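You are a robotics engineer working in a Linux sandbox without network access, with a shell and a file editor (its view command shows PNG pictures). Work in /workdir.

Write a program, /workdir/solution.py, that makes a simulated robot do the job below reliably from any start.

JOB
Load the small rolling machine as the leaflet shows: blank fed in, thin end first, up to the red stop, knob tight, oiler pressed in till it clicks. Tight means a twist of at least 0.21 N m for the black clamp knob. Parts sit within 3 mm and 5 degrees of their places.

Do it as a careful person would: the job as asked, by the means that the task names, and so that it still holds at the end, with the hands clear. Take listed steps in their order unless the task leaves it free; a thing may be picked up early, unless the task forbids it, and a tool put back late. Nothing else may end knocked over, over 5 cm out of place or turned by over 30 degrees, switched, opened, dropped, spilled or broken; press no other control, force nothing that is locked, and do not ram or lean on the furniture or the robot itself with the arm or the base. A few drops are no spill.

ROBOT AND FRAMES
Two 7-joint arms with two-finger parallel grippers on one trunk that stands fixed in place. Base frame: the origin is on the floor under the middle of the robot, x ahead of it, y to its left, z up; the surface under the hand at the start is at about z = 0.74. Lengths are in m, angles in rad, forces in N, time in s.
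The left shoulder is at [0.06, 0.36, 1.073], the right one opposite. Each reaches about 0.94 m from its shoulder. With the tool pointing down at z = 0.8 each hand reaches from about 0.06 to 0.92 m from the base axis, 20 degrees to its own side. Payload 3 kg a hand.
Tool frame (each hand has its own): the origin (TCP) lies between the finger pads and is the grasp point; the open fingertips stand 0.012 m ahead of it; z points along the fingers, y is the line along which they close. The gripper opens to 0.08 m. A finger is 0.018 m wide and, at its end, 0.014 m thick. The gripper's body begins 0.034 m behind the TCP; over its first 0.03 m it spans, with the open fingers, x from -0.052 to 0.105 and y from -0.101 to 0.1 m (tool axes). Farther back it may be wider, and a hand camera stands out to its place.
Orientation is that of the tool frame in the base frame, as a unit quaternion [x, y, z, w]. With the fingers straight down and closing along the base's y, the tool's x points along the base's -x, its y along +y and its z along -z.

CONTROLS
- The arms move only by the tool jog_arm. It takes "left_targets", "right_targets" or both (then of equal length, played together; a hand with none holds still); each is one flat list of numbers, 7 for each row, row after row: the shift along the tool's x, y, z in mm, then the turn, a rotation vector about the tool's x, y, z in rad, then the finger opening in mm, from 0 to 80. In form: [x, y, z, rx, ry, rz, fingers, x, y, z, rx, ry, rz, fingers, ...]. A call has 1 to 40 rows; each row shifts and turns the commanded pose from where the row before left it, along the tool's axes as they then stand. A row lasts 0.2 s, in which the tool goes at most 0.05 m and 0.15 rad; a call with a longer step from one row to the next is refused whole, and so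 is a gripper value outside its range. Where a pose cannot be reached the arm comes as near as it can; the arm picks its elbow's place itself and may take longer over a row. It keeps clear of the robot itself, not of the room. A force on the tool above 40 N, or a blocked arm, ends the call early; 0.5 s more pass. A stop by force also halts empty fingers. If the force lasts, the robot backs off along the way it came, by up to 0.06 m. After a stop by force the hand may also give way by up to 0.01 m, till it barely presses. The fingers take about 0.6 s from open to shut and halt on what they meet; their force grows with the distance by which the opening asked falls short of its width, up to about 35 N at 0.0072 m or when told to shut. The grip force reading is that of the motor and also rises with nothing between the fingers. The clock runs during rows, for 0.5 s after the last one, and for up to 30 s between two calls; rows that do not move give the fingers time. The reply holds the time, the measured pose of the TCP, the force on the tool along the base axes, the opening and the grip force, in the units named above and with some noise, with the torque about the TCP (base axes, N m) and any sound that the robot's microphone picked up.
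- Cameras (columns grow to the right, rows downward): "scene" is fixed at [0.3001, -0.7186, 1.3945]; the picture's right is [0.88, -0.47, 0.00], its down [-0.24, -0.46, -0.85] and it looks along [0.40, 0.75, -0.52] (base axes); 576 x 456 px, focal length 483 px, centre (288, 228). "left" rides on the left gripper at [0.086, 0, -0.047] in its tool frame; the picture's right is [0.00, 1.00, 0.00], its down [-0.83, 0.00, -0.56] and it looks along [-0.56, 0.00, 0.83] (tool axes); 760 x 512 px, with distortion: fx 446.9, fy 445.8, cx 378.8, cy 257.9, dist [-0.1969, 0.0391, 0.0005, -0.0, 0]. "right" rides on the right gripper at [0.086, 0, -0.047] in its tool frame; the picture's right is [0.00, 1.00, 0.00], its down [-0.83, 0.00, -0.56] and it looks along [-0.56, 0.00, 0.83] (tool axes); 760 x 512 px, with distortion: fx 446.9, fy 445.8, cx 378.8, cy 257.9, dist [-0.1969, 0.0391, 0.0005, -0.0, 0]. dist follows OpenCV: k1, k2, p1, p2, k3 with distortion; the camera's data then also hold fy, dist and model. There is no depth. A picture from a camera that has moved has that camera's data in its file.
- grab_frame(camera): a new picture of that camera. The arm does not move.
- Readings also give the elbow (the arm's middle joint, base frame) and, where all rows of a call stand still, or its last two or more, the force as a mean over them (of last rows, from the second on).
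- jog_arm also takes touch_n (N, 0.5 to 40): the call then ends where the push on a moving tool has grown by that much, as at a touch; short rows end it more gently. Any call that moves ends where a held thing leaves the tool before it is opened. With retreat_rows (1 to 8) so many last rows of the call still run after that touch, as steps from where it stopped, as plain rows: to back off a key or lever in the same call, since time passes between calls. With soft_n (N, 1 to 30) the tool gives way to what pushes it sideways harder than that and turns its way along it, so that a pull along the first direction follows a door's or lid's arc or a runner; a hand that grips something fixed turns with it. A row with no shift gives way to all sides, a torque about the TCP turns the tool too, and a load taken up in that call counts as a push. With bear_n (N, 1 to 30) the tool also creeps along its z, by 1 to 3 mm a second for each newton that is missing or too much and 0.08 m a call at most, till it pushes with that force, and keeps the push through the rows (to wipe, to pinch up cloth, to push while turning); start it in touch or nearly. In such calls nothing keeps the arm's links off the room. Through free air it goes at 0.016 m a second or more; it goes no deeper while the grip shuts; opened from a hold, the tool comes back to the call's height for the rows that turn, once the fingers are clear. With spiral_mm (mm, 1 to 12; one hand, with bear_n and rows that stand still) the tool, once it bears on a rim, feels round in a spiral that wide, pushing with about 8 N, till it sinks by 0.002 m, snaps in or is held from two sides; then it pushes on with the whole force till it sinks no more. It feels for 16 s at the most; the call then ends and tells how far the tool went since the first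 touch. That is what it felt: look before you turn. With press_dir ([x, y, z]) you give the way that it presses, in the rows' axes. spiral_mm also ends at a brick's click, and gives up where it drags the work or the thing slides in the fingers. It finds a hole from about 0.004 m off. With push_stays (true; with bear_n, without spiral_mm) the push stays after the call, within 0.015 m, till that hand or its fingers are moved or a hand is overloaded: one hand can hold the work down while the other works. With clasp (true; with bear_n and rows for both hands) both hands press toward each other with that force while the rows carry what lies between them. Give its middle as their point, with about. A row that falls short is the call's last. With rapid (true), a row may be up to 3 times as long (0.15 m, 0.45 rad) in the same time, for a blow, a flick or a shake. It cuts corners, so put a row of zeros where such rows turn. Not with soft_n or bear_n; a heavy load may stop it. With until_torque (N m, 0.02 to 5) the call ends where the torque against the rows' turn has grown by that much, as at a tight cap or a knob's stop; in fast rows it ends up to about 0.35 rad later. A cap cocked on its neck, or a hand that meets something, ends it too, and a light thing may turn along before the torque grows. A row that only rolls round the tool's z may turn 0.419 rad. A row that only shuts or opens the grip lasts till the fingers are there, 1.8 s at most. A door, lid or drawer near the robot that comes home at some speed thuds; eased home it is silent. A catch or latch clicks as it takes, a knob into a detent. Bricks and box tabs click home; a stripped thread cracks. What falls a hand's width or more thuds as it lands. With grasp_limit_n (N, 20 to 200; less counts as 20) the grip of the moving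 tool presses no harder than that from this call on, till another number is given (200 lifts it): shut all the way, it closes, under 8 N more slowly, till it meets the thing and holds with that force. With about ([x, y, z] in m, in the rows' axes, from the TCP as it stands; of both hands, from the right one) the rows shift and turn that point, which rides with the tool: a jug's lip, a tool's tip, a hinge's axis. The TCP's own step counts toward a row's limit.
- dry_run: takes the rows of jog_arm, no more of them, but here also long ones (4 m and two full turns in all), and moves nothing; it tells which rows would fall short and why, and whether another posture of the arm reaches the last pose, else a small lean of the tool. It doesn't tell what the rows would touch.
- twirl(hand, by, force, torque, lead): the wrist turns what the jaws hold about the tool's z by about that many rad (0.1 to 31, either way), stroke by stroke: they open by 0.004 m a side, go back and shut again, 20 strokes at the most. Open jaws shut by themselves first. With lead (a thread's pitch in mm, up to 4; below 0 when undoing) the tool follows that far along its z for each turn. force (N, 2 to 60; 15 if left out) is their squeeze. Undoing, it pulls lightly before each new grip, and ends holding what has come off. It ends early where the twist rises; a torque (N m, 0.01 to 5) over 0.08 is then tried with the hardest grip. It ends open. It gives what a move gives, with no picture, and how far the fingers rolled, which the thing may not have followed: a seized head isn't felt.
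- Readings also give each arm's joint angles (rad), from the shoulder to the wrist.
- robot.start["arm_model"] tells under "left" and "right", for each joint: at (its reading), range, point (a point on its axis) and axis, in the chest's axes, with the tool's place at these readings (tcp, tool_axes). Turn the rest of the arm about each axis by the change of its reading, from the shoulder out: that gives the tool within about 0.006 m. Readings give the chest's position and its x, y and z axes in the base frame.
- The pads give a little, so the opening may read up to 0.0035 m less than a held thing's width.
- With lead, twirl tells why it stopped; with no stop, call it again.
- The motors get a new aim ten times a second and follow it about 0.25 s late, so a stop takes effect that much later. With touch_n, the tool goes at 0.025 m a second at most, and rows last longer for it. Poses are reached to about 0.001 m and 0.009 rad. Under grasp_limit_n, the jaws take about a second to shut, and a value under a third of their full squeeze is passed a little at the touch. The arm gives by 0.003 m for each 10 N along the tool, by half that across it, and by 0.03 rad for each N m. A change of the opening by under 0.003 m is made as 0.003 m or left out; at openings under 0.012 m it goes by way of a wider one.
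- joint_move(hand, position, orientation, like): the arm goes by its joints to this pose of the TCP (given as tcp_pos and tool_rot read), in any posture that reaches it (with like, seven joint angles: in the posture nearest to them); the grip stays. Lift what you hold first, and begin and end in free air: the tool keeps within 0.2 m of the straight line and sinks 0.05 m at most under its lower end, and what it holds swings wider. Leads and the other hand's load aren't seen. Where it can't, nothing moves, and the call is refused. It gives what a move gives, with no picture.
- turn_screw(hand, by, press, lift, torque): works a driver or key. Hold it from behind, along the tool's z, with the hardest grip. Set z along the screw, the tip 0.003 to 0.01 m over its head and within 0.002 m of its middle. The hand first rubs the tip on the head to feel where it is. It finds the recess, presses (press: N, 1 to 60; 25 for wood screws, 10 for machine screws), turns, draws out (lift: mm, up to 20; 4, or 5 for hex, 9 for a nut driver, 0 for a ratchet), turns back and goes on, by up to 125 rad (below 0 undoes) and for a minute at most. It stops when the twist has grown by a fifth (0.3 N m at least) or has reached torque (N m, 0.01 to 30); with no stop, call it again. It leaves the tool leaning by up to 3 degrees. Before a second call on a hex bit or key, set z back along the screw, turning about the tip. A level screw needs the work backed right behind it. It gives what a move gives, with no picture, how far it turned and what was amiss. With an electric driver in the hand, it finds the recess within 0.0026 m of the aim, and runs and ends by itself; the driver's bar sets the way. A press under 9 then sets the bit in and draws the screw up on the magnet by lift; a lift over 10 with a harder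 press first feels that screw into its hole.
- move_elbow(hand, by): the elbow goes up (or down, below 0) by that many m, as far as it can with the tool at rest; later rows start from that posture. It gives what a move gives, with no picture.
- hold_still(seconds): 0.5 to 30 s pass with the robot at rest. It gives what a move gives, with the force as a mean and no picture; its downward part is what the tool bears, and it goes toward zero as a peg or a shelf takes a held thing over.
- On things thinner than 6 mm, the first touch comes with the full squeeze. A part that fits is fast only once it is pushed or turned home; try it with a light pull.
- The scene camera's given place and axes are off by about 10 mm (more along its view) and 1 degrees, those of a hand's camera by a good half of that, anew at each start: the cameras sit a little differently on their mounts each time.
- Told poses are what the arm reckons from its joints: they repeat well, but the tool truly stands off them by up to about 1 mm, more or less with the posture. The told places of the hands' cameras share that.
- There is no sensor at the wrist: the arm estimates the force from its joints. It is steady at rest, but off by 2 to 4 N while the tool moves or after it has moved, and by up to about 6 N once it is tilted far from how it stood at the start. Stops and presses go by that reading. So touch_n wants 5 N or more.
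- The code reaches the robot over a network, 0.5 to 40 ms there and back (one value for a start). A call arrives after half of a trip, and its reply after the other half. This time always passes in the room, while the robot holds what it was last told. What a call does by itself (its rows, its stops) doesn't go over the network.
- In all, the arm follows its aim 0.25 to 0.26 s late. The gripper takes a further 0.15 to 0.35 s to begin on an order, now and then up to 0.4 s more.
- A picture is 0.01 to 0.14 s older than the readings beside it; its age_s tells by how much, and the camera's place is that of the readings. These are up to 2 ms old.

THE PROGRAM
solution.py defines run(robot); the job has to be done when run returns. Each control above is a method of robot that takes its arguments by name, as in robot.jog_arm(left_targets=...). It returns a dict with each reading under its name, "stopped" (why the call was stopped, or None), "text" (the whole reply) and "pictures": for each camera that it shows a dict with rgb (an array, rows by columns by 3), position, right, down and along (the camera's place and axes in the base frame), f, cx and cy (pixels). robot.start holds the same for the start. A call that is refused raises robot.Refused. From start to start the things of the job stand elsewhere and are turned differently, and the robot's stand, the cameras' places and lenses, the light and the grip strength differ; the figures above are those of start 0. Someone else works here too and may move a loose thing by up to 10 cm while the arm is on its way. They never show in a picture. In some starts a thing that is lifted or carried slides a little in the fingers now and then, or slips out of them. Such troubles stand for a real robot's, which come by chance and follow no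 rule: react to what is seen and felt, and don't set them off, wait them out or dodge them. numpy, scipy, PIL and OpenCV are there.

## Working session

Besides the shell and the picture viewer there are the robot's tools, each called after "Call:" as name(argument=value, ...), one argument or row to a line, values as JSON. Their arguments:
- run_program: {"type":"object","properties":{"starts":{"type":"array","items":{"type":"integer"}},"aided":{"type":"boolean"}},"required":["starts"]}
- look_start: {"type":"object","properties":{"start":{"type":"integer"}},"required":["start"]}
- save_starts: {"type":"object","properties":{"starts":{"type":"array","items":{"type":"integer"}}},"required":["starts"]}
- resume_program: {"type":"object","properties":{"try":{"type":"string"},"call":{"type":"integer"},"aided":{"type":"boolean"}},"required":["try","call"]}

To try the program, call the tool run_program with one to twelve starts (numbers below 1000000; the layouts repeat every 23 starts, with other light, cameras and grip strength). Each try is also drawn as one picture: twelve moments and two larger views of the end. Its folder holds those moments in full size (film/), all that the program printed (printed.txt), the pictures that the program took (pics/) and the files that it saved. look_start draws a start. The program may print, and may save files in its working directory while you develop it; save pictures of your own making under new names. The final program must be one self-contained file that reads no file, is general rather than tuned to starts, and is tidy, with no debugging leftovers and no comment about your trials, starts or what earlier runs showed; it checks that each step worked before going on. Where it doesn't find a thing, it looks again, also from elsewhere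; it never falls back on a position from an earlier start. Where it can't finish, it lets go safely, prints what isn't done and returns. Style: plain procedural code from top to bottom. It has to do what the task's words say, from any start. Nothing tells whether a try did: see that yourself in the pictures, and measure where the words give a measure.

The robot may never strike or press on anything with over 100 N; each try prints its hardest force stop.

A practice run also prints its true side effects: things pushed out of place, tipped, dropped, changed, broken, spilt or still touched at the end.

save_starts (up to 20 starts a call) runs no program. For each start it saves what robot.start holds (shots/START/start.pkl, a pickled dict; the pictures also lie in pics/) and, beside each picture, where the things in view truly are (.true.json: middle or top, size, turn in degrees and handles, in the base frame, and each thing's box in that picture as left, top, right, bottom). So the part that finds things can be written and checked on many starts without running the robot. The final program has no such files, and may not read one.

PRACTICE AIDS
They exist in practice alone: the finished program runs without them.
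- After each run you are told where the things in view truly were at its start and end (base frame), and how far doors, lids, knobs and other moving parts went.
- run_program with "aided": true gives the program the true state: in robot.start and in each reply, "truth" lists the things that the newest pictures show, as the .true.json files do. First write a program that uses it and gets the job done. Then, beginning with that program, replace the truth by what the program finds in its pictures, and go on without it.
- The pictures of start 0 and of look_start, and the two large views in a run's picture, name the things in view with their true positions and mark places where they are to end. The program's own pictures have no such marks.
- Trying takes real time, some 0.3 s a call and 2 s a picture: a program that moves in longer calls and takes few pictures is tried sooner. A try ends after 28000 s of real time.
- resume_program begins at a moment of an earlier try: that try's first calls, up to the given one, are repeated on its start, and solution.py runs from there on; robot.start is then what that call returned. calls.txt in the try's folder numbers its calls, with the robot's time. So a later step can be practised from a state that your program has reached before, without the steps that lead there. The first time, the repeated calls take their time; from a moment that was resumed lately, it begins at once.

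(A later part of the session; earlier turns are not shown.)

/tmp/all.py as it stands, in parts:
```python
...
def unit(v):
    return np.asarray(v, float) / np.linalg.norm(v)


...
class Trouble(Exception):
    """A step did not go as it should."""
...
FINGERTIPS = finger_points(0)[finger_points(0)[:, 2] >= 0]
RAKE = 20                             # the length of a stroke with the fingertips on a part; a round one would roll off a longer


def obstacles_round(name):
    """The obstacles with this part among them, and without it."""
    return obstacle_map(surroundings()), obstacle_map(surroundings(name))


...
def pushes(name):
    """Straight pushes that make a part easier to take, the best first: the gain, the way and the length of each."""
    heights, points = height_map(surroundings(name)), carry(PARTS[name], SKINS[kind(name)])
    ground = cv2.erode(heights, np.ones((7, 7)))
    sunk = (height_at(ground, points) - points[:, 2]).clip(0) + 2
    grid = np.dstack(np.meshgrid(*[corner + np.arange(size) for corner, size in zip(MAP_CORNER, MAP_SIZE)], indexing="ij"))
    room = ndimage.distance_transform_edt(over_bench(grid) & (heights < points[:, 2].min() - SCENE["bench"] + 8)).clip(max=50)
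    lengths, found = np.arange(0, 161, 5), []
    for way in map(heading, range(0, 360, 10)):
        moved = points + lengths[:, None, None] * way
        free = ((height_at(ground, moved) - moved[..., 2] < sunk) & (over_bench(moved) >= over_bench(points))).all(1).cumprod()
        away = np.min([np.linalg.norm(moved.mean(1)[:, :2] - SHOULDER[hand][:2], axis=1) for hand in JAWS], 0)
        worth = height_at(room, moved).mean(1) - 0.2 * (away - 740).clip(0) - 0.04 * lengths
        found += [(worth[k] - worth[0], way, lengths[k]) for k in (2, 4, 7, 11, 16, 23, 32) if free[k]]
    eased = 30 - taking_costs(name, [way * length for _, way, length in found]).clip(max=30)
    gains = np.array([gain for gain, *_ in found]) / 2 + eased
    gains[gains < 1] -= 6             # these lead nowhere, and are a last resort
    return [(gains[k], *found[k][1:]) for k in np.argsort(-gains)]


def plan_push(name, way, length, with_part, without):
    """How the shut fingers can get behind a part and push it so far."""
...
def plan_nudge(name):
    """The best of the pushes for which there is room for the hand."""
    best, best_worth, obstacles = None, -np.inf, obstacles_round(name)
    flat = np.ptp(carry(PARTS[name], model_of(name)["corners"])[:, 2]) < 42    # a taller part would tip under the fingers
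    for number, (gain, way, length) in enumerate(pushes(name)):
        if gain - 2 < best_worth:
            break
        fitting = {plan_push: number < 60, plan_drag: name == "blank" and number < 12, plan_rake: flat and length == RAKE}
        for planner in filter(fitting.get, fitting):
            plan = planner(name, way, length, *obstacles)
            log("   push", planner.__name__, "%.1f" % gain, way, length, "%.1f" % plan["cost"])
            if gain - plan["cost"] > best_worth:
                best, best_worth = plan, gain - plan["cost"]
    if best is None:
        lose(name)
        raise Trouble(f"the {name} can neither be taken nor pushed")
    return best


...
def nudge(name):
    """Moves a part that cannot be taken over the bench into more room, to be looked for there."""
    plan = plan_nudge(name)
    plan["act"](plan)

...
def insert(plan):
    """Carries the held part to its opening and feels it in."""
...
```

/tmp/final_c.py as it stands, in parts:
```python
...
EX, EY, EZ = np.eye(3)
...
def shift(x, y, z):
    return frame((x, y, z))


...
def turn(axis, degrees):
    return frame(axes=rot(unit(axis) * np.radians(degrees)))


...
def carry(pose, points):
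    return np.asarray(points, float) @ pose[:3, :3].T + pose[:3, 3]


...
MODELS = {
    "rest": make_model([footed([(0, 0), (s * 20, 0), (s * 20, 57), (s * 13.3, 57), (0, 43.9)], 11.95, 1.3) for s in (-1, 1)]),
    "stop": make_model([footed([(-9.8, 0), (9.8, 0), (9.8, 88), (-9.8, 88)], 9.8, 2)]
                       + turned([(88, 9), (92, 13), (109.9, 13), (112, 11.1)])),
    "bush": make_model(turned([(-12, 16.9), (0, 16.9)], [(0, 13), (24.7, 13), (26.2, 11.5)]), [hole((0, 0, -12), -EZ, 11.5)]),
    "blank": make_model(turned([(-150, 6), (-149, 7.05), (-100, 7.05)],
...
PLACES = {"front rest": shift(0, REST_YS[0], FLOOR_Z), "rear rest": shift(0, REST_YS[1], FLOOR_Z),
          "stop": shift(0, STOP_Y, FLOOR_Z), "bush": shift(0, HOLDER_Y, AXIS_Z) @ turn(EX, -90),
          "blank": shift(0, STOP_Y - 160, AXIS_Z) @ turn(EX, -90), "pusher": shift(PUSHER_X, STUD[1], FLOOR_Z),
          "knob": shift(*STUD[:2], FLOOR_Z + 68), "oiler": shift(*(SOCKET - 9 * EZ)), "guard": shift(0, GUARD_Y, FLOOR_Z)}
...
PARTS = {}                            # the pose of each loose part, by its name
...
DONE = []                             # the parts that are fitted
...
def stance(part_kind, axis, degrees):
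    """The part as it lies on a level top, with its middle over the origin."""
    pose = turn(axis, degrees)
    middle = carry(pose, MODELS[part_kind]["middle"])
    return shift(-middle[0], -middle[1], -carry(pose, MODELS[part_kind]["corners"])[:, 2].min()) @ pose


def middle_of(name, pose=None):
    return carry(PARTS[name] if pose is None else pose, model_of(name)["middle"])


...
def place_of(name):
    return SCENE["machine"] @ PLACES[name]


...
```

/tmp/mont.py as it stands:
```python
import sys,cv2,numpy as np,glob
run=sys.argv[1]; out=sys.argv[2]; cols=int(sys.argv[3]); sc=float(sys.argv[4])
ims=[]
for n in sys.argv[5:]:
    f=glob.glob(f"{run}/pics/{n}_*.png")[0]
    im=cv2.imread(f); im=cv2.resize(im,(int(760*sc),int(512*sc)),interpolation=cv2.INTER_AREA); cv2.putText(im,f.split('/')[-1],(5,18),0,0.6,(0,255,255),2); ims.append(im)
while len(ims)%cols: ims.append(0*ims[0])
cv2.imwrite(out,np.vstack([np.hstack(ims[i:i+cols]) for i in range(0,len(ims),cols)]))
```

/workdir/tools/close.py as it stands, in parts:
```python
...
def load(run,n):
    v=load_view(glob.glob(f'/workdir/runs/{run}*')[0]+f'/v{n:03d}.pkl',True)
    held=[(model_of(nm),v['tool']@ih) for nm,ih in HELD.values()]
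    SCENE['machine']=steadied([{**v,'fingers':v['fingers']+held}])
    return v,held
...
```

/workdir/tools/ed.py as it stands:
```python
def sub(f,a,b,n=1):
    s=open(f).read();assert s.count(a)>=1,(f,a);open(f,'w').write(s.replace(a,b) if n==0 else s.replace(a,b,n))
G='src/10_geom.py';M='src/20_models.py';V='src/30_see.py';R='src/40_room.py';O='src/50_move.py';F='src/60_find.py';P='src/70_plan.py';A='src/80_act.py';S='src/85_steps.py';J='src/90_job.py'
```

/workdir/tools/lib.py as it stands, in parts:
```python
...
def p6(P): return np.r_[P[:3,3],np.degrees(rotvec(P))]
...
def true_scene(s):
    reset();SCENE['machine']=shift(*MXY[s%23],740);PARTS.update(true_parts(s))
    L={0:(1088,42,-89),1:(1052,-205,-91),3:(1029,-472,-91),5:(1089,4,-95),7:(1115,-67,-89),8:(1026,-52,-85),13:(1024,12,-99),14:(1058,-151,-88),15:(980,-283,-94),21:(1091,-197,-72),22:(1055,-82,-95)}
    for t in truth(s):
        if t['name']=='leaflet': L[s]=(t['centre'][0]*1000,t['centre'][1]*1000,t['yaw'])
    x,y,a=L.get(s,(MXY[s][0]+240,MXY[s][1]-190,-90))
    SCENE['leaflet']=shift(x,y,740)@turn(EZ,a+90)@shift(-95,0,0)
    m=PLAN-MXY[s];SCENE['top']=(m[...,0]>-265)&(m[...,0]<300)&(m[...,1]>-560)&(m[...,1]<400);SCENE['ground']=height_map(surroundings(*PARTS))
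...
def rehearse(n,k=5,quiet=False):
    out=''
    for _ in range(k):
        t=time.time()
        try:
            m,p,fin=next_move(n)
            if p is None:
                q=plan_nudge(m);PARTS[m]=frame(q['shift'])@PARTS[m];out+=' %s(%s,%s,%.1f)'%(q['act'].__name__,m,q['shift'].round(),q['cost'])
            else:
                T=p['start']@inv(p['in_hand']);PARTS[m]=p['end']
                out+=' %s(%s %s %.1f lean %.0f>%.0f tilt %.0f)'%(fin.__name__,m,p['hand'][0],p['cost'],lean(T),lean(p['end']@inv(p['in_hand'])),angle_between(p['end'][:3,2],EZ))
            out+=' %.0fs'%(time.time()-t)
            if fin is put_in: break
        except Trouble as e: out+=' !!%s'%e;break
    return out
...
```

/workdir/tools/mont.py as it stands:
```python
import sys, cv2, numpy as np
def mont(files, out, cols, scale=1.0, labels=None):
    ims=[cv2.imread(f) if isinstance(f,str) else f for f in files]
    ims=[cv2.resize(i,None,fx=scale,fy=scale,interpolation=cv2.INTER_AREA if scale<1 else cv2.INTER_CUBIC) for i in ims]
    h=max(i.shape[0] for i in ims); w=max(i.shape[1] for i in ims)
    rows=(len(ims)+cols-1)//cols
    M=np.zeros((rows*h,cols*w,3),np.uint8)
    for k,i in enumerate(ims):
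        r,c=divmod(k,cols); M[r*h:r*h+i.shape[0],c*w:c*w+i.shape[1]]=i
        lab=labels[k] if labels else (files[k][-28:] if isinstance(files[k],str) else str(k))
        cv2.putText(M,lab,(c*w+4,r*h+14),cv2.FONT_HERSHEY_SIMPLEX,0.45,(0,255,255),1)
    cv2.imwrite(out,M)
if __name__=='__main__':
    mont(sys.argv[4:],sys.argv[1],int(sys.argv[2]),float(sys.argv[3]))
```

Call:
run_program(
  starts=[143,144,145,146,147,148,149,150,151,152],
)

```text
start 143: the program ran to its end; ended at 933 s after 483 calls; force stops 0; side effects: none; picture: runs/074_start143/film.png
truly, at the start (base frame, m): green vee rest middle [0.57, 0.213, 0.769], turned 169.0 degrees; green vee rest middle [0.616, 0.013, 0.769], turned 101.0 degrees; red depth stop middle [0.764, 0.469, 0.796], turned -123.0 degrees; bronze guide bush middle [0.578, 0.356, 0.756], turned 145.0 degrees; short steel blank middle [0.685, -0.02, 0.766], turned -90.0 degrees; blue pusher block middle [0.668, -0.23, 0.774], turned 98.0 degrees; clear die guard middle [0.815, -0.273, 0.803], turned 98.0 degrees; black clamp knob middle [0.87, -0.113, 0.752], turned -81.0 degrees; brass drip oiler middle [0.609, -0.151, 0.752], turned -17.0 degrees
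truly, at the end (base frame, m): green vee rest middle [0.785, 0.002, 0.785], turned 90.0 degrees; green vee rest middle [0.785, 0.098, 0.785], turned 90.0 degrees; red depth stop middle [0.785, 0.288, 0.812], turned 0.0 degrees; bronze guide bush middle [0.785, 0.187, 0.81], turned -90.0 degrees; short steel blank middle [0.785, 0.128, 0.81], turned -90.0 degrees; blue pusher block middle [0.796, -0.05, 0.79], turned -89.0 degrees; clear die guard middle [0.786, 0.244, 0.819], turned 90.0 degrees; black clamp knob middle [0.808, -0.058, 0.836], turned 62.0 degrees; brass drip oiler middle [0.785, 0.193, 0.864], turned -160.0 degrees
pusher: the knob is no longer where it was
The machine is loaded.

start 144: the program ran to its end; ended at 727 s after 390 calls; force stops 0; side effects: none; picture: runs/074_start144/film.png
truly, at the start (base frame, m): green vee rest middle [0.573, -0.009, 0.769], turned 11.0 degrees; green vee rest middle [0.534, 0.129, 0.769], turned -75.0 degrees; red depth stop middle [0.571, 0.181, 0.796], turned -93.0 degrees; bronze guide bush middle [0.597, -0.142, 0.756], turned -30.0 degrees; short steel blank middle [0.685, -0.22, 0.766], turned -90.0 degrees; blue pusher block middle [0.611, -0.401, 0.774], turned 21.0 degrees; clear die guard middle [0.775, -0.49, 0.803], turned -51.0 degrees; black clamp knob middle [0.574, -0.246, 0.752], turned 99.0 degrees; brass drip oiler middle [0.576, -0.315, 0.752], turned 73.0 degrees
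truly, at the end (base frame, m): green vee rest middle [0.785, -0.102, 0.785], turned 90.0 degrees; green vee rest middle [0.785, -0.198, 0.785], turned -90.0 degrees; red depth stop middle [0.785, 0.088, 0.812], turned -91.0 degrees; bronze guide bush middle [0.785, -0.013, 0.81], turned -90.0 degrees; short steel blank middle [0.785, -0.073, 0.81], turned -90.0 degrees; blue pusher block middle [0.796, -0.25, 0.79], turned -90.0 degrees; clear die guard middle [0.785, 0.044, 0.819], turned -90.0 degrees; black clamp knob middle [0.808, -0.258, 0.836], turned 159.0 degrees; brass drip oiler middle [0.785, -0.007, 0.864], turned 171.0 degrees
The machine is loaded.

start 145: the program ran to its end; ended at 772 s after 415 calls; force stops 0; side effects: none; picture: runs/074_start145/film.png
truly, at the start (base frame, m): green vee rest middle [0.609, 0.335, 0.769], turned -104.0 degrees; green vee rest middle [0.698, -0.356, 0.769], turned -86.0 degrees; red depth stop middle [0.724, 0.364, 0.796], turned -77.0 degrees; bronze guide bush middle [0.614, 0.064, 0.756], turned -10.0 degrees; short steel blank middle [0.609, -0.188, 0.747], turned -101.0 degrees; blue pusher block middle [0.555, 0.161, 0.774], turned 180.0 degrees; clear die guard middle [0.802, -0.24, 0.803], turned -54.0 degrees; black clamp knob middle [0.537, -0.191, 0.752], turned 140.0 degrees; brass drip oiler middle [0.555, 0.029, 0.752], turned -8.0 degrees
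truly, at the end (base frame, m): green vee rest middle [0.785, -0.097, 0.785], turned -90.0 degrees; green vee rest middle [0.785, -0.001, 0.785], turned -90.0 degrees; red depth stop middle [0.785, 0.189, 0.812], turned 90.0 degrees; bronze guide bush middle [0.785, 0.087, 0.81], turned -90.0 degrees; short steel blank middle [0.785, 0.028, 0.81], turned -90.0 degrees; blue pusher block middle [0.796, -0.15, 0.79], turned -90.0 degrees; clear die guard middle [0.786, 0.145, 0.819], turned -90.0 degrees; black clamp knob middle [0.808, -0.158, 0.836], turned 148.0 degrees; brass drip oiler middle [0.785, 0.093, 0.864], turned -129.0 degrees
The machine is loaded.

start 146: the program ran to its end; ended at 1009 s after 535 calls; force stops 0; side effects: none; picture: runs/074_start146/film.png
truly, at the start (base frame, m): green vee rest middle [0.598, -0.02, 0.769], turned 157.0 degrees; green vee rest middle [0.628, 0.344, 0.769], turned 72.0 degrees; red depth stop middle [0.559, 0.232, 0.796], turned -76.0 degrees; bronze guide bush middle [0.578, 0.116, 0.756], turned 105.0 degrees; short steel blank middle [0.685, -0.07, 0.766], turned -90.0 degrees; blue pusher block middle [0.605, -0.185, 0.774], turned -123.0 degrees; clear die guard middle [0.727, -0.334, 0.803], turned -169.0 degrees; black clamp knob middle [0.81, -0.261, 0.752], turned 165.0 degrees; brass drip oiler middle [0.725, -0.011, 0.752], turned -179.0 degrees
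truly, at the end (base frame, m): green vee rest middle [0.785, 0.048, 0.785], turned -90.0 degrees; green vee rest middle [0.785, -0.048, 0.785], turned 90.0 degrees; red depth stop middle [0.785, 0.238, 0.812], turned 90.0 degrees; bronze guide bush middle [0.785, 0.137, 0.81], turned -90.0 degrees; short steel blank middle [0.785, 0.078, 0.81], turned -90.0 degrees; blue pusher block middle [0.796, -0.1, 0.79], turned -90.0 degrees; clear die guard middle [0.785, 0.194, 0.819], turned -90.0 degrees; black clamp knob middle [0.808, -0.108, 0.836], turned 102.0 degrees; brass drip oiler middle [0.785, 0.143, 0.864], turned -131.0 degrees
The machine is loaded.

start 147: the program ran to its end; ended at 1134 s after 617 calls; force stops 0; side effects: none; picture: runs/074_start147/film.png
truly, at the start (base frame, m): green vee rest middle [0.61, 0.174, 0.769], turned -166.0 degrees; green vee rest middle [0.646, -0.156, 0.769], turned 15.0 degrees; red depth stop middle [0.666, 0.342, 0.796], turned -108.0 degrees; bronze guide bush middle [0.613, 0.314, 0.756], turned 120.0 degrees; short steel blank middle [0.735, -0.07, 0.766], turned -90.0 degrees; blue pusher block middle [0.634, -0.062, 0.774], turned 2.0 degrees; clear die guard middle [0.784, -0.366, 0.803], turned -31.0 degrees; black clamp knob middle [0.631, 0.017, 0.752], turned 46.0 degrees; brass drip oiler middle [0.682, 0.11, 0.752], turned 79.0 degrees
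truly, at the end (base frame, m): green vee rest middle [0.835, 0.049, 0.785], turned -90.0 degrees; green vee rest middle [0.835, -0.047, 0.785], turned -90.0 degrees; red depth stop middle [0.835, 0.238, 0.812], turned 180.0 degrees; bronze guide bush middle [0.835, 0.137, 0.81], turned -90.0 degrees; short steel blank middle [0.835, 0.078, 0.81], turned -90.0 degrees; blue pusher block middle [0.846, -0.1, 0.79], turned -90.0 degrees; clear die guard middle [0.835, 0.194, 0.819], turned -90.0 degrees; black clamp knob middle [0.858, -0.108, 0.836], turned -13.0 degrees; brass drip oiler middle [0.835, 0.143, 0.864], turned -161.0 degrees
rear rest: the rear rest has slipped out of the fingers
bush: the bush sticks
bush: the bush has slipped out of the fingers
bush: the bush sticks
The machine is loaded.

start 148: the program ran to its end; ended at 929 s after 462 calls; force stops 0; side effects: none; picture: runs/074_start148/film.png
truly, at the start (base frame, m): green vee rest middle [0.556, 0.245, 0.769], turned 8.0 degrees; green vee rest middle [0.561, -0.155, 0.769], turned 173.0 degrees; red depth stop middle [0.637, 0.331, 0.796], turned -115.0 degrees; bronze guide bush middle [0.612, 0.074, 0.756], turned 80.0 degrees; short steel blank middle [0.685, -0.07, 0.766], turned -90.0 degrees; blue pusher block middle [0.625, -0.04, 0.774], turned 63.0 degrees; clear die guard middle [0.82, -0.189, 0.803], turned -103.0 degrees; black clamp knob middle [0.615, -0.207, 0.752], turned -88.0 degrees; brass drip oiler middle [0.729, -0.085, 0.752], turned 165.0 degrees
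truly, at the end (base frame, m): green vee rest middle [0.785, 0.049, 0.785], turned 90.0 degrees; green vee rest middle [0.785, -0.047, 0.785], turned -90.0 degrees; red depth stop middle [0.785, 0.239, 0.812], turned 0.0 degrees; bronze guide bush middle [0.785, 0.137, 0.81], turned -90.0 degrees; short steel blank middle [0.785, 0.078, 0.81], turned -90.0 degrees; blue pusher block middle [0.796, -0.1, 0.79], turned -89.0 degrees; clear die guard middle [0.785, 0.195, 0.819], turned -90.0 degrees; black clamp knob middle [0.808, -0.108, 0.836], turned 26.0 degrees; brass drip oiler middle [0.785, 0.143, 0.864], turned 108.0 degrees
The machine is loaded.

start 149: the program ran to its end; ended at 875 s after 448 calls; force stops 0; side effects: none; picture: runs/074_start149/film.png
truly, at the start (base frame, m): green vee rest middle [0.628, -0.113, 0.769], turned 19.0 degrees; green vee rest middle [0.543, 0.21, 0.769], turned -1.0 degrees; red depth stop middle [0.578, 0.285, 0.796], turned -120.0 degrees; bronze guide bush middle [0.655, 0.395, 0.756], turned -12.0 degrees; short steel blank middle [0.685, -0.12, 0.766], turned -90.0 degrees; blue pusher block middle [0.595, 0.012, 0.774], turned 2.0 degrees; clear die guard middle [0.842, -0.36, 0.803], turned -37.0 degrees; black clamp knob middle [0.598, -0.327, 0.752], turned -122.0 degrees; brass drip oiler middle [0.566, -0.13, 0.752], turned -30.0 degrees
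truly, at the end (base frame, m): green vee rest middle [0.785, -0.001, 0.785], turned 90.0 degrees; green vee rest middle [0.785, -0.097, 0.785], turned -90.0 degrees; red depth stop middle [0.785, 0.188, 0.812], turned 0.0 degrees; bronze guide bush middle [0.785, 0.087, 0.81], turned -90.0 degrees; short steel blank middle [0.785, 0.028, 0.81], turned -90.0 degrees; blue pusher block middle [0.796, -0.15, 0.79], turned -90.0 degrees; clear die guard middle [0.784, 0.145, 0.819], turned 90.0 degrees; black clamp knob middle [0.808, -0.158, 0.836], turned -64.0 degrees; brass drip oiler middle [0.785, 0.093, 0.864], turned -129.0 degrees
front rest: the front rest has slipped out of the fingers
knob: the knob has slipped out of the fingers
The machine is loaded.

start 150: the program ran to its end; ended at 982 s after 488 calls; force stops 0; side effects: none; picture: runs/074_start150/film.png
truly, at the start (base frame, m): green vee rest middle [0.564, 0.23, 0.769], turned 64.0 degrees; green vee rest middle [0.912, -0.121, 0.769], turned -132.0 degrees; red depth stop middle [0.633, 0.34, 0.796], turned -70.0 degrees; bronze guide bush middle [0.594, 0.069, 0.756], turned -21.0 degrees; short steel blank middle [0.685, -0.07, 0.766], turned -90.0 degrees; blue pusher block middle [0.586, -0.068, 0.774], turned 82.0 degrees; clear die guard middle [0.848, -0.295, 0.803], turned -12.0 degrees; black clamp knob middle [0.624, -0.001, 0.752], turned 74.0 degrees; brass drip oiler middle [0.575, 0.147, 0.752], turned -26.0 degrees
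truly, at the end (base frame, m): green vee rest middle [0.785, 0.049, 0.785], turned 90.0 degrees; green vee rest middle [0.785, -0.047, 0.785], turned -90.0 degrees; red depth stop middle [0.785, 0.238, 0.812], turned 0.0 degrees; bronze guide bush middle [0.785, 0.137, 0.81], turned -90.0 degrees; short steel blank middle [0.785, 0.078, 0.81], turned -90.0 degrees; blue pusher block middle [0.796, -0.099, 0.79], turned -90.0 degrees; clear die guard middle [0.785, 0.194, 0.819], turned 90.0 degrees; black clamp knob middle [0.808, -0.108, 0.836], turned 134.0 degrees; brass drip oiler middle [0.785, 0.143, 0.864], turned -132.0 degrees
pusher: the pusher is no longer where it was
oiler: the oiler has slipped out of the fingers
The machine is loaded.

start 151: the program ran to its end; ended at 829 s after 470 calls; force stops 0; side effects: none; picture: runs/074_start151/film.png
truly, at the start (base frame, m): green vee rest middle [0.648, -0.159, 0.769], turned 17.0 degrees; green vee rest middle [0.645, -0.072, 0.769], turned 101.0 degrees; red depth stop middle [0.792, 0.415, 0.796], turned -80.0 degrees; bronze guide bush middle [0.61, 0.117, 0.756], turned 18.0 degrees; short steel blank middle [0.735, -0.07, 0.766], turned -90.0 degrees; blue pusher block middle [0.664, -0.002, 0.774], turned -139.0 degrees; clear die guard middle [0.763, -0.341, 0.803], turned -128.0 degrees; black clamp knob middle [0.628, -0.228, 0.752], turned -113.0 degrees; brass drip oiler middle [0.72, 0.446, 0.752], turned -141.0 degrees
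truly, at the end (base frame, m): green vee rest middle [0.835, -0.048, 0.785], turned 90.0 degrees; green vee rest middle [0.835, 0.048, 0.785], turned 90.0 degrees; red depth stop middle [0.835, 0.239, 0.812], turned -90.0 degrees; bronze guide bush middle [0.835, 0.137, 0.81], turned -90.0 degrees; short steel blank middle [0.835, 0.078, 0.81], turned -90.0 degrees; blue pusher block middle [0.846, -0.1, 0.79], turned -90.0 degrees; clear die guard middle [0.836, 0.194, 0.819], turned 90.0 degrees; black clamp knob middle [0.858, -0.108, 0.836], turned -56.0 degrees; brass drip oiler middle [0.835, 0.143, 0.864], turned -151.0 degrees
The machine is loaded.

start 152: the program ran to its end; ended at 6281 s after 1799 calls; force stops 0; side effects: none; picture: runs/074_start152/film.png
truly, at the start (base frame, m): green vee rest middle [0.545, 0.212, 0.769], turned 5.0 degrees; green vee rest middle [0.6, -0.194, 0.769], turned -106.0 degrees; red depth stop middle [0.642, 0.217, 0.796], turned -84.0 degrees; bronze guide bush middle [0.73, -0.04, 0.755], turned -116.0 degrees; short steel blank middle [0.685, -0.17, 0.766], turned -90.0 degrees; blue pusher block middle [0.56, 0.11, 0.774], turned 50.0 degrees; clear die guard middle [0.824, -0.159, 0.803], turned 78.0 degrees; black clamp knob middle [0.822, -0.37, 0.752], turned 175.0 degrees; brass drip oiler middle [0.56, 0.007, 0.752], turned 65.0 degrees
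truly, at the end (base frame, m): green vee rest middle [0.785, -0.148, 0.785], turned 90.0 degrees; green vee rest middle [0.785, -0.051, 0.785], turned -90.0 degrees; red depth stop middle [0.669, 0.151, 0.752], turned -95.0 degrees; bronze guide bush middle [0.73, -0.04, 0.755], turned -116.0 degrees; short steel blank middle [0.685, -0.17, 0.766], turned -90.0 degrees; blue pusher block middle [0.56, 0.11, 0.774], turned 50.0 degrees; clear die guard middle [0.664, -0.411, 0.803], turned 120.0 degrees; black clamp knob middle [0.822, -0.37, 0.752], turned 175.0 degrees; brass drip oiler middle [0.56, 0.007, 0.752], turned 65.0 degrees
stop: the stop has slipped out of the fingers
stop: the stop has not got to its place
stop: the stop has not got to its place
stop: the stop has not got to its place
stop: the stop has not got to its place
stop: the stop has not got to its place
stop: the stop has not got to its place
stop: the stop has not got to its place
stop: the stop has not got to its place
stop: the stop has not got to its place
stop: the stop has not got to its place
stop: the stop has not got to its place
stop: the stop has not got to its place
stop: the stop has not got to its place
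stop: the stop has not got to its place
Not done: stop, bush, blank, pusher, knob, oiler, guard.
```

View /workdir/runs/074_start152/film.png

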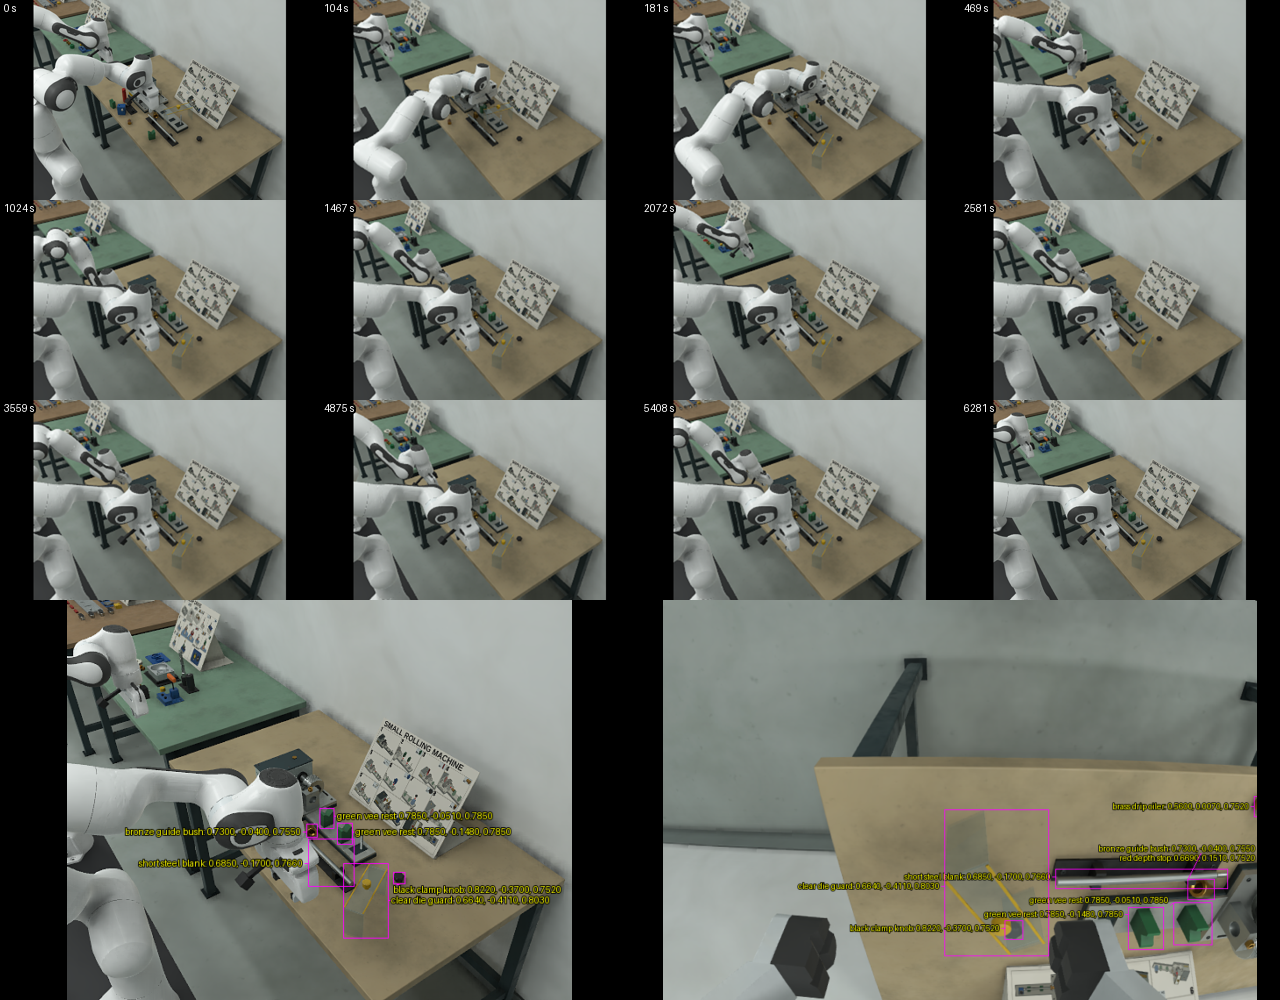

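```bash
cd /workdir; md5sum solution.py /tmp/final_c.py; sed -n 150,260p runs/074_start152/calls.txt | tr '\n' ';' | sed 's/ s jog_arm/j/g; s/ s grab_frame/G/g'; cat > /tmp/t3.py <<'P'
exec(open('/workdir/tools/lib.py').read())
true_scene(14); name='stop'
DONE[:]=list(PLACES)[:2]
for n in DONE: PARTS[n]=place_of(n)
PARTS['guard']=shift(664,-411,740)@turn(EZ,210)
for flip in (0,180):
    P=turn(EZ,-95+90+flip)@stance('stop',EX,88)
    c=carry(P,MODELS['stop']['middle'])
    PARTS[name]=shift(669-c[0],151-c[1],740)@P
    print(flip,p6(PARTS[name]),middle_of(name),flush=True)
    print(rehearse(name,3),flush=True)
P
timeout 150 python /tmp/t3.py
```

```text
bb3e5062fae280899b3708c39916eed9  solution.py
bb3e5062fae280899b3708c39916eed9  /tmp/final_c.py
150 355.6j;151 358.0j;152 360.9j;153 361.0G;154 364.1j;155 364.2G;156 367.2j;157 367.2G;158 370.5j;159 370.6G;160 397.1j;161 403.4j;162 404.9j;163 406.1j;164 408.4j;165 411.4j;166 411.4G;167 414.4j;168 414.5G;169 417.7j;170 417.7G;171 421.1j;172 421.1G;173 444.7j;174 451.1j;175 452.6j;176 453.7j;177 456.1j;178 459.2j;179 459.2G;180 462.2j;181 462.3G;182 465.5j;183 465.6G;184 469.0j;185 469.0G;186 495.2j;187 501.6j;188 503.1j;189 504.2j;190 506.6j;191 509.6j;192 509.7G;193 512.6j;194 512.7G;195 515.8j;196 518.5j;197 522.5 s joint_move;198 525.2j;199 525.2G;200 528.4j;201 528.5G;202 552.9j;203 559.3j;204 560.8j;205 562.0j;206 564.3j;207 567.4j;208 567.4G;209 570.6j;210 570.6G;211 574.0j;212 574.0G;213 577.5j;214 577.5G;215 602.6j;216 608.8j;217 610.3j;218 611.4j;219 613.8j;220 616.8j;221 616.8G;222 620.0j;223 620.0G;224 623.7j;225 623.7G;226 627.0j;227 627.0G;228 655.0j;229 661.4j;230 662.9j;231 664.1j;232 666.4j;233 669.6j;234 669.7G;235 672.6j;236 672.6G;237 675.8j;238 675.9G;239 679.3j;240 679.3G;241 705.8j;242 712.1j;243 713.7j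;244 714.8j;245 717.1j;246 720.1j;247 720.1G;248 723.1j;249 723.2G;250 726.2j;251 726.3G;252 729.5j;253 729.5G;254 755.7j;255 762.0j;256 763.5j;257 764.7j;258 766.8j;259 769.8j;260 769.8G;0 [673.88 206.75 749.78  87.94  -3.84  -3.98] [669.   151.   751.74]
 push(stop,[ 3. -9.  0.],2.5) 9s rake(stop,[-7. 19.  0.],6.4) 5s push(stop,[ 3. -9.  0.],2.5) 7s
180 [664.12  95.25 749.78   5.35 122.48 126.84] [669.   151.   751.74]
 push(stop,[  2. -10.   0.],3.7) 5s push(stop,[ -0. -10.   0.],5.0) 5s push(stop,[ 0. 10.  0.],4.2) 5s
```

```bash
cd /workdir && cat > /tmp/t4.py <<'P'
exec(open('/workdir/tools/lib.py').read())
true_scene(14); name='stop'
DONE[:]=list(PLACES)[:2]
for n in DONE: PARTS[n]=place_of(n)
PARTS['guard']=shift(664,-411,740)@turn(EZ,210)
for flip in (0,180):
    P=turn(EZ,-95+90+flip)@stance('stop',EX,88)
    c=carry(P,MODELS['stop']['middle'])
    PARTS[name]=shift(669-c[0],151-c[1],740)@P
    ob=obstacles_round(name)
    ps=pushes(name);print(flip,len(ps))
    for g,w,l in [p for p in ps if p[2]>20][:14]:
        print('  %.1f'%g,w,l,'%.1f'%plan_push(name,w,l,*ob)['cost'],flush=True)
P
timeout 100 python /tmp/t4.py; python - <<'P'
import glob,json,subprocess
pics=[f for f in sorted(glob.glob('runs/074_start152/pics/*.png')) if not f.split('/')[-1].startswith('000')]
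sel=[]
for f in pics:
    j=json.load(open(f[:-4]+'.json'))
    if 'left' in f and j['along'][2]<-0.95 and abs(j['right'][0])<0.1 and j['position'][2]>1.05: sel.append(f.split('/')[-1].split('_')[0])
print(len(pics),sel[:40])
subprocess.run(['python','/tmp/mont.py','runs/074_start152','/tmp/a.png','4','0.5']+sel[1:7]+sel[10::12][:6])
P
```

```text
0 30
  36.4 [0. 1. 0.] 160 inf
  29.1 [0. 1. 0.] 115 inf
  24.4 [-0. -1.  0.] 115 inf
  -5.7 [-0. -1.  0.] 80 inf
  -5.9 [0. 1. 0.] 80 inf
  -5.9 [-0. -1.  0.] 55 7.7
  -6.2 [-0.17  0.98  0.  ] 35 inf
  -6.4 [-0. -1.  0.] 35 7.7
  -7.3 [0. 1. 0.] 35 inf
  -7.7 [0. 1. 0.] 55 inf
180 15
  39.0 [0. 1. 0.] 160 inf
  33.4 [0. 1. 0.] 115 inf
  23.6 [-0. -1.  0.] 115 inf
  -5.3 [0. 1. 0.] 80 inf
  -6.0 [-0. -1.  0.] 80 8.9
  -6.3 [-0. -1.  0.] 55 6.2
  -6.6 [-0. -1.  0.] 35 6.2
  -6.8 [0. 1. 0.] 35 inf
  -7.0 [0. 1. 0.] 55 inf
539 ['1008', '1022', '1035', '1048', '1062', '1075', '1091', '1104', '1118', '1131', '1144', '1157', '1171', '1187', '1200', '1213', '1226', '1240', '1253', '1266', '1279', '1295', '1309', '1322', '1335', '1348', '135', '1361', '1375', '1388', '1404', '1417', '1430', '1443', '1457', '1470', '1483', '1499', '1512', '151']
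```

View /tmp/a.png

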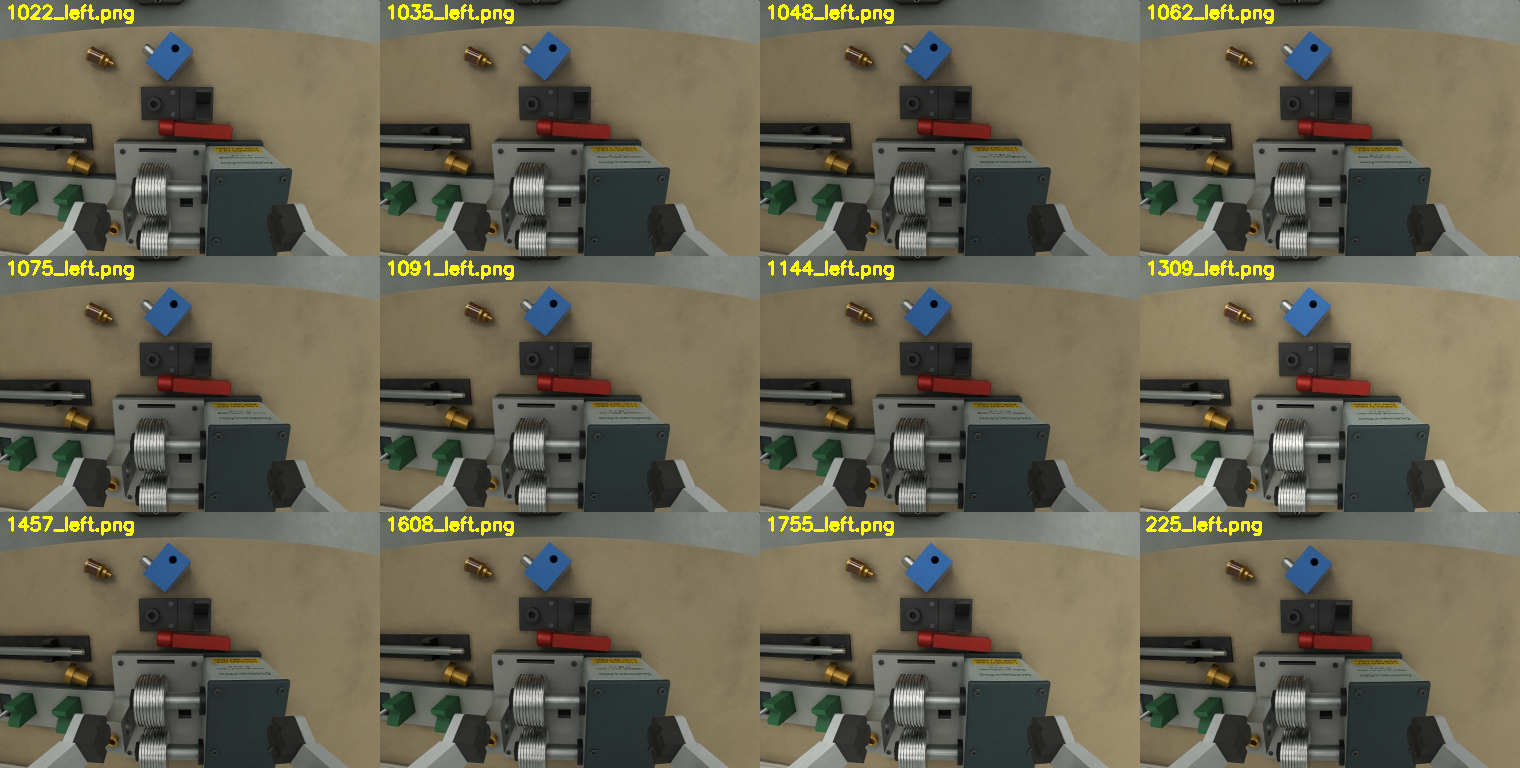

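```bash
cd /workdir && cat > /tmp/e5.py <<'P'
import sys; sys.path.insert(0,'tools')
from ed import *
sub(A,'''    gains[gains < 1] -= 6 ''','''    for k, (_, way, length) in enumerate(found):    # a push that goes part of the way to a good spot has a share in its gain
        gains[k] = max([gains[k]] + [0.6 * gain * length / far for gain, (_, along, far) in zip(gains, found)
                                     if along @ way > 0.999 and far > length])
    gains[gains < 1] -= 6 ''')
sub(A,'''a round one would roll off a longer
''','''a round one would roll off a longer
NUDGES = {name: [] for name in PLACES}    # for each part, from where and which way it has been pushed
MOST_NUDGES = 24
''')
sub(A,'''    """The best of the pushes for which there is room for the hand."""''','''    """The best of the pushes for which there is room for the hand, and which have not been tried from this spot."""''')
sub(A,'''    for number, (gain, way, length) in enumerate(pushes(name)):
        if gain - 2 < best_worth:
''','''    tried = [way for spot, way in NUDGES[name] if np.linalg.norm(spot - middle_of(name)) < 5]
    untried = [(gain, way, length) for gain, way, length in pushes(name) if all(way @ other < 0.95 for other in tried)]
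    for number, (gain, way, length) in enumerate(untried):
        if gain - 2 < best_worth:
''')
sub(A,'''    plan = plan_nudge(name)
''','''    if len(NUDGES[name]) == MOST_NUDGES:
        raise Trouble(f"the {name} does not come free")
    plan = plan_nudge(name)
    NUDGES[name].append((middle_of(name), unit(plan["shift"])))
''')
sub('tools/lib.py',"q=plan_nudge(m);","q=plan_nudge(m);NUDGES[m].append((middle_of(m),unit(q['shift'])));")
P
python /tmp/e5.py; sed -i 's/for flip in (0,180):/for flip in (int(sys.argv[1]),):/; s/rehearse(name,3)/rehearse(name,6)/' /tmp/t3.py; (timeout 100 python /tmp/t3.py 0 > /tmp/o0.txt 2>&1 &); timeout 100 python /tmp/t3.py 180; cat /tmp/o0.txt; sed -n 108,150p runs/074_start152/calls.txt | tr '\n' ';' | sed 's/ s jog_arm/j/g; s/ s grab_frame/G/g'
```

```text
180 [664.12  95.25 749.78   5.35 122.48 126.84] [669.   151.   751.74]
 push(stop,[ -0. -80.   0.],8.9) 6s set_down(blank r 10.0 lean 10>10 tilt 90) 9s rake(stop,[-15. -13.   0.],9.0) 6s set_down(stop l 26.1 lean 22>22 tilt 88) 3s set_down(stop l 11.4 lean 28>60 tilt 0) 2s put_in(stop l 4.3 lean 10>10 tilt 0) 1s
0 [673.88 206.75 749.78  87.94  -3.84  -3.98] [669.   151.   751.74]
 push(stop,[ -0. -55.   0.],7.7) 6s rake(stop,[ -3. -20.   0.],3.8) 6s rake(stop,[ -3. -20.   0.],4.1) 6s set_down(stop l 12.4 lean 28>60 tilt 0) 3s put_in(stop l 4.3 lean 10>10 tilt 0) 1s
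108 198.1j;109 200.0j;110 200.0G;111 202.4j;112 205.5j;113 205.6G;114 208.8j;115 208.9G;116 212.2j;117 212.2G;118 215.6j;119 215.6G;120 242.7j;121 247.6j;122 249.9j;123 250.7j;124 252.7j;125 254.8j;126 261.3j;127 261.4G;128 264.5j;129 264.5G;130 267.7j;131 267.7G;132 271.1j;133 271.1G;134 295.1j;135 301.5j;136 303.0j;137 304.1j;138 306.5j;139 309.3j;140 309.4G;141 312.6j;142 312.6G;143 315.9j;144 315.9G;145 319.3j;146 319.4G;147 346.6j;148 352.9j;149 354.5j;150 355.6j;
```

Call:
save_starts(
  starts=[152],
)

```text
shots/152: start.pkl, pics/000_scene.true.json, pics/000_right.true.json, pics/000_left.true.json
```

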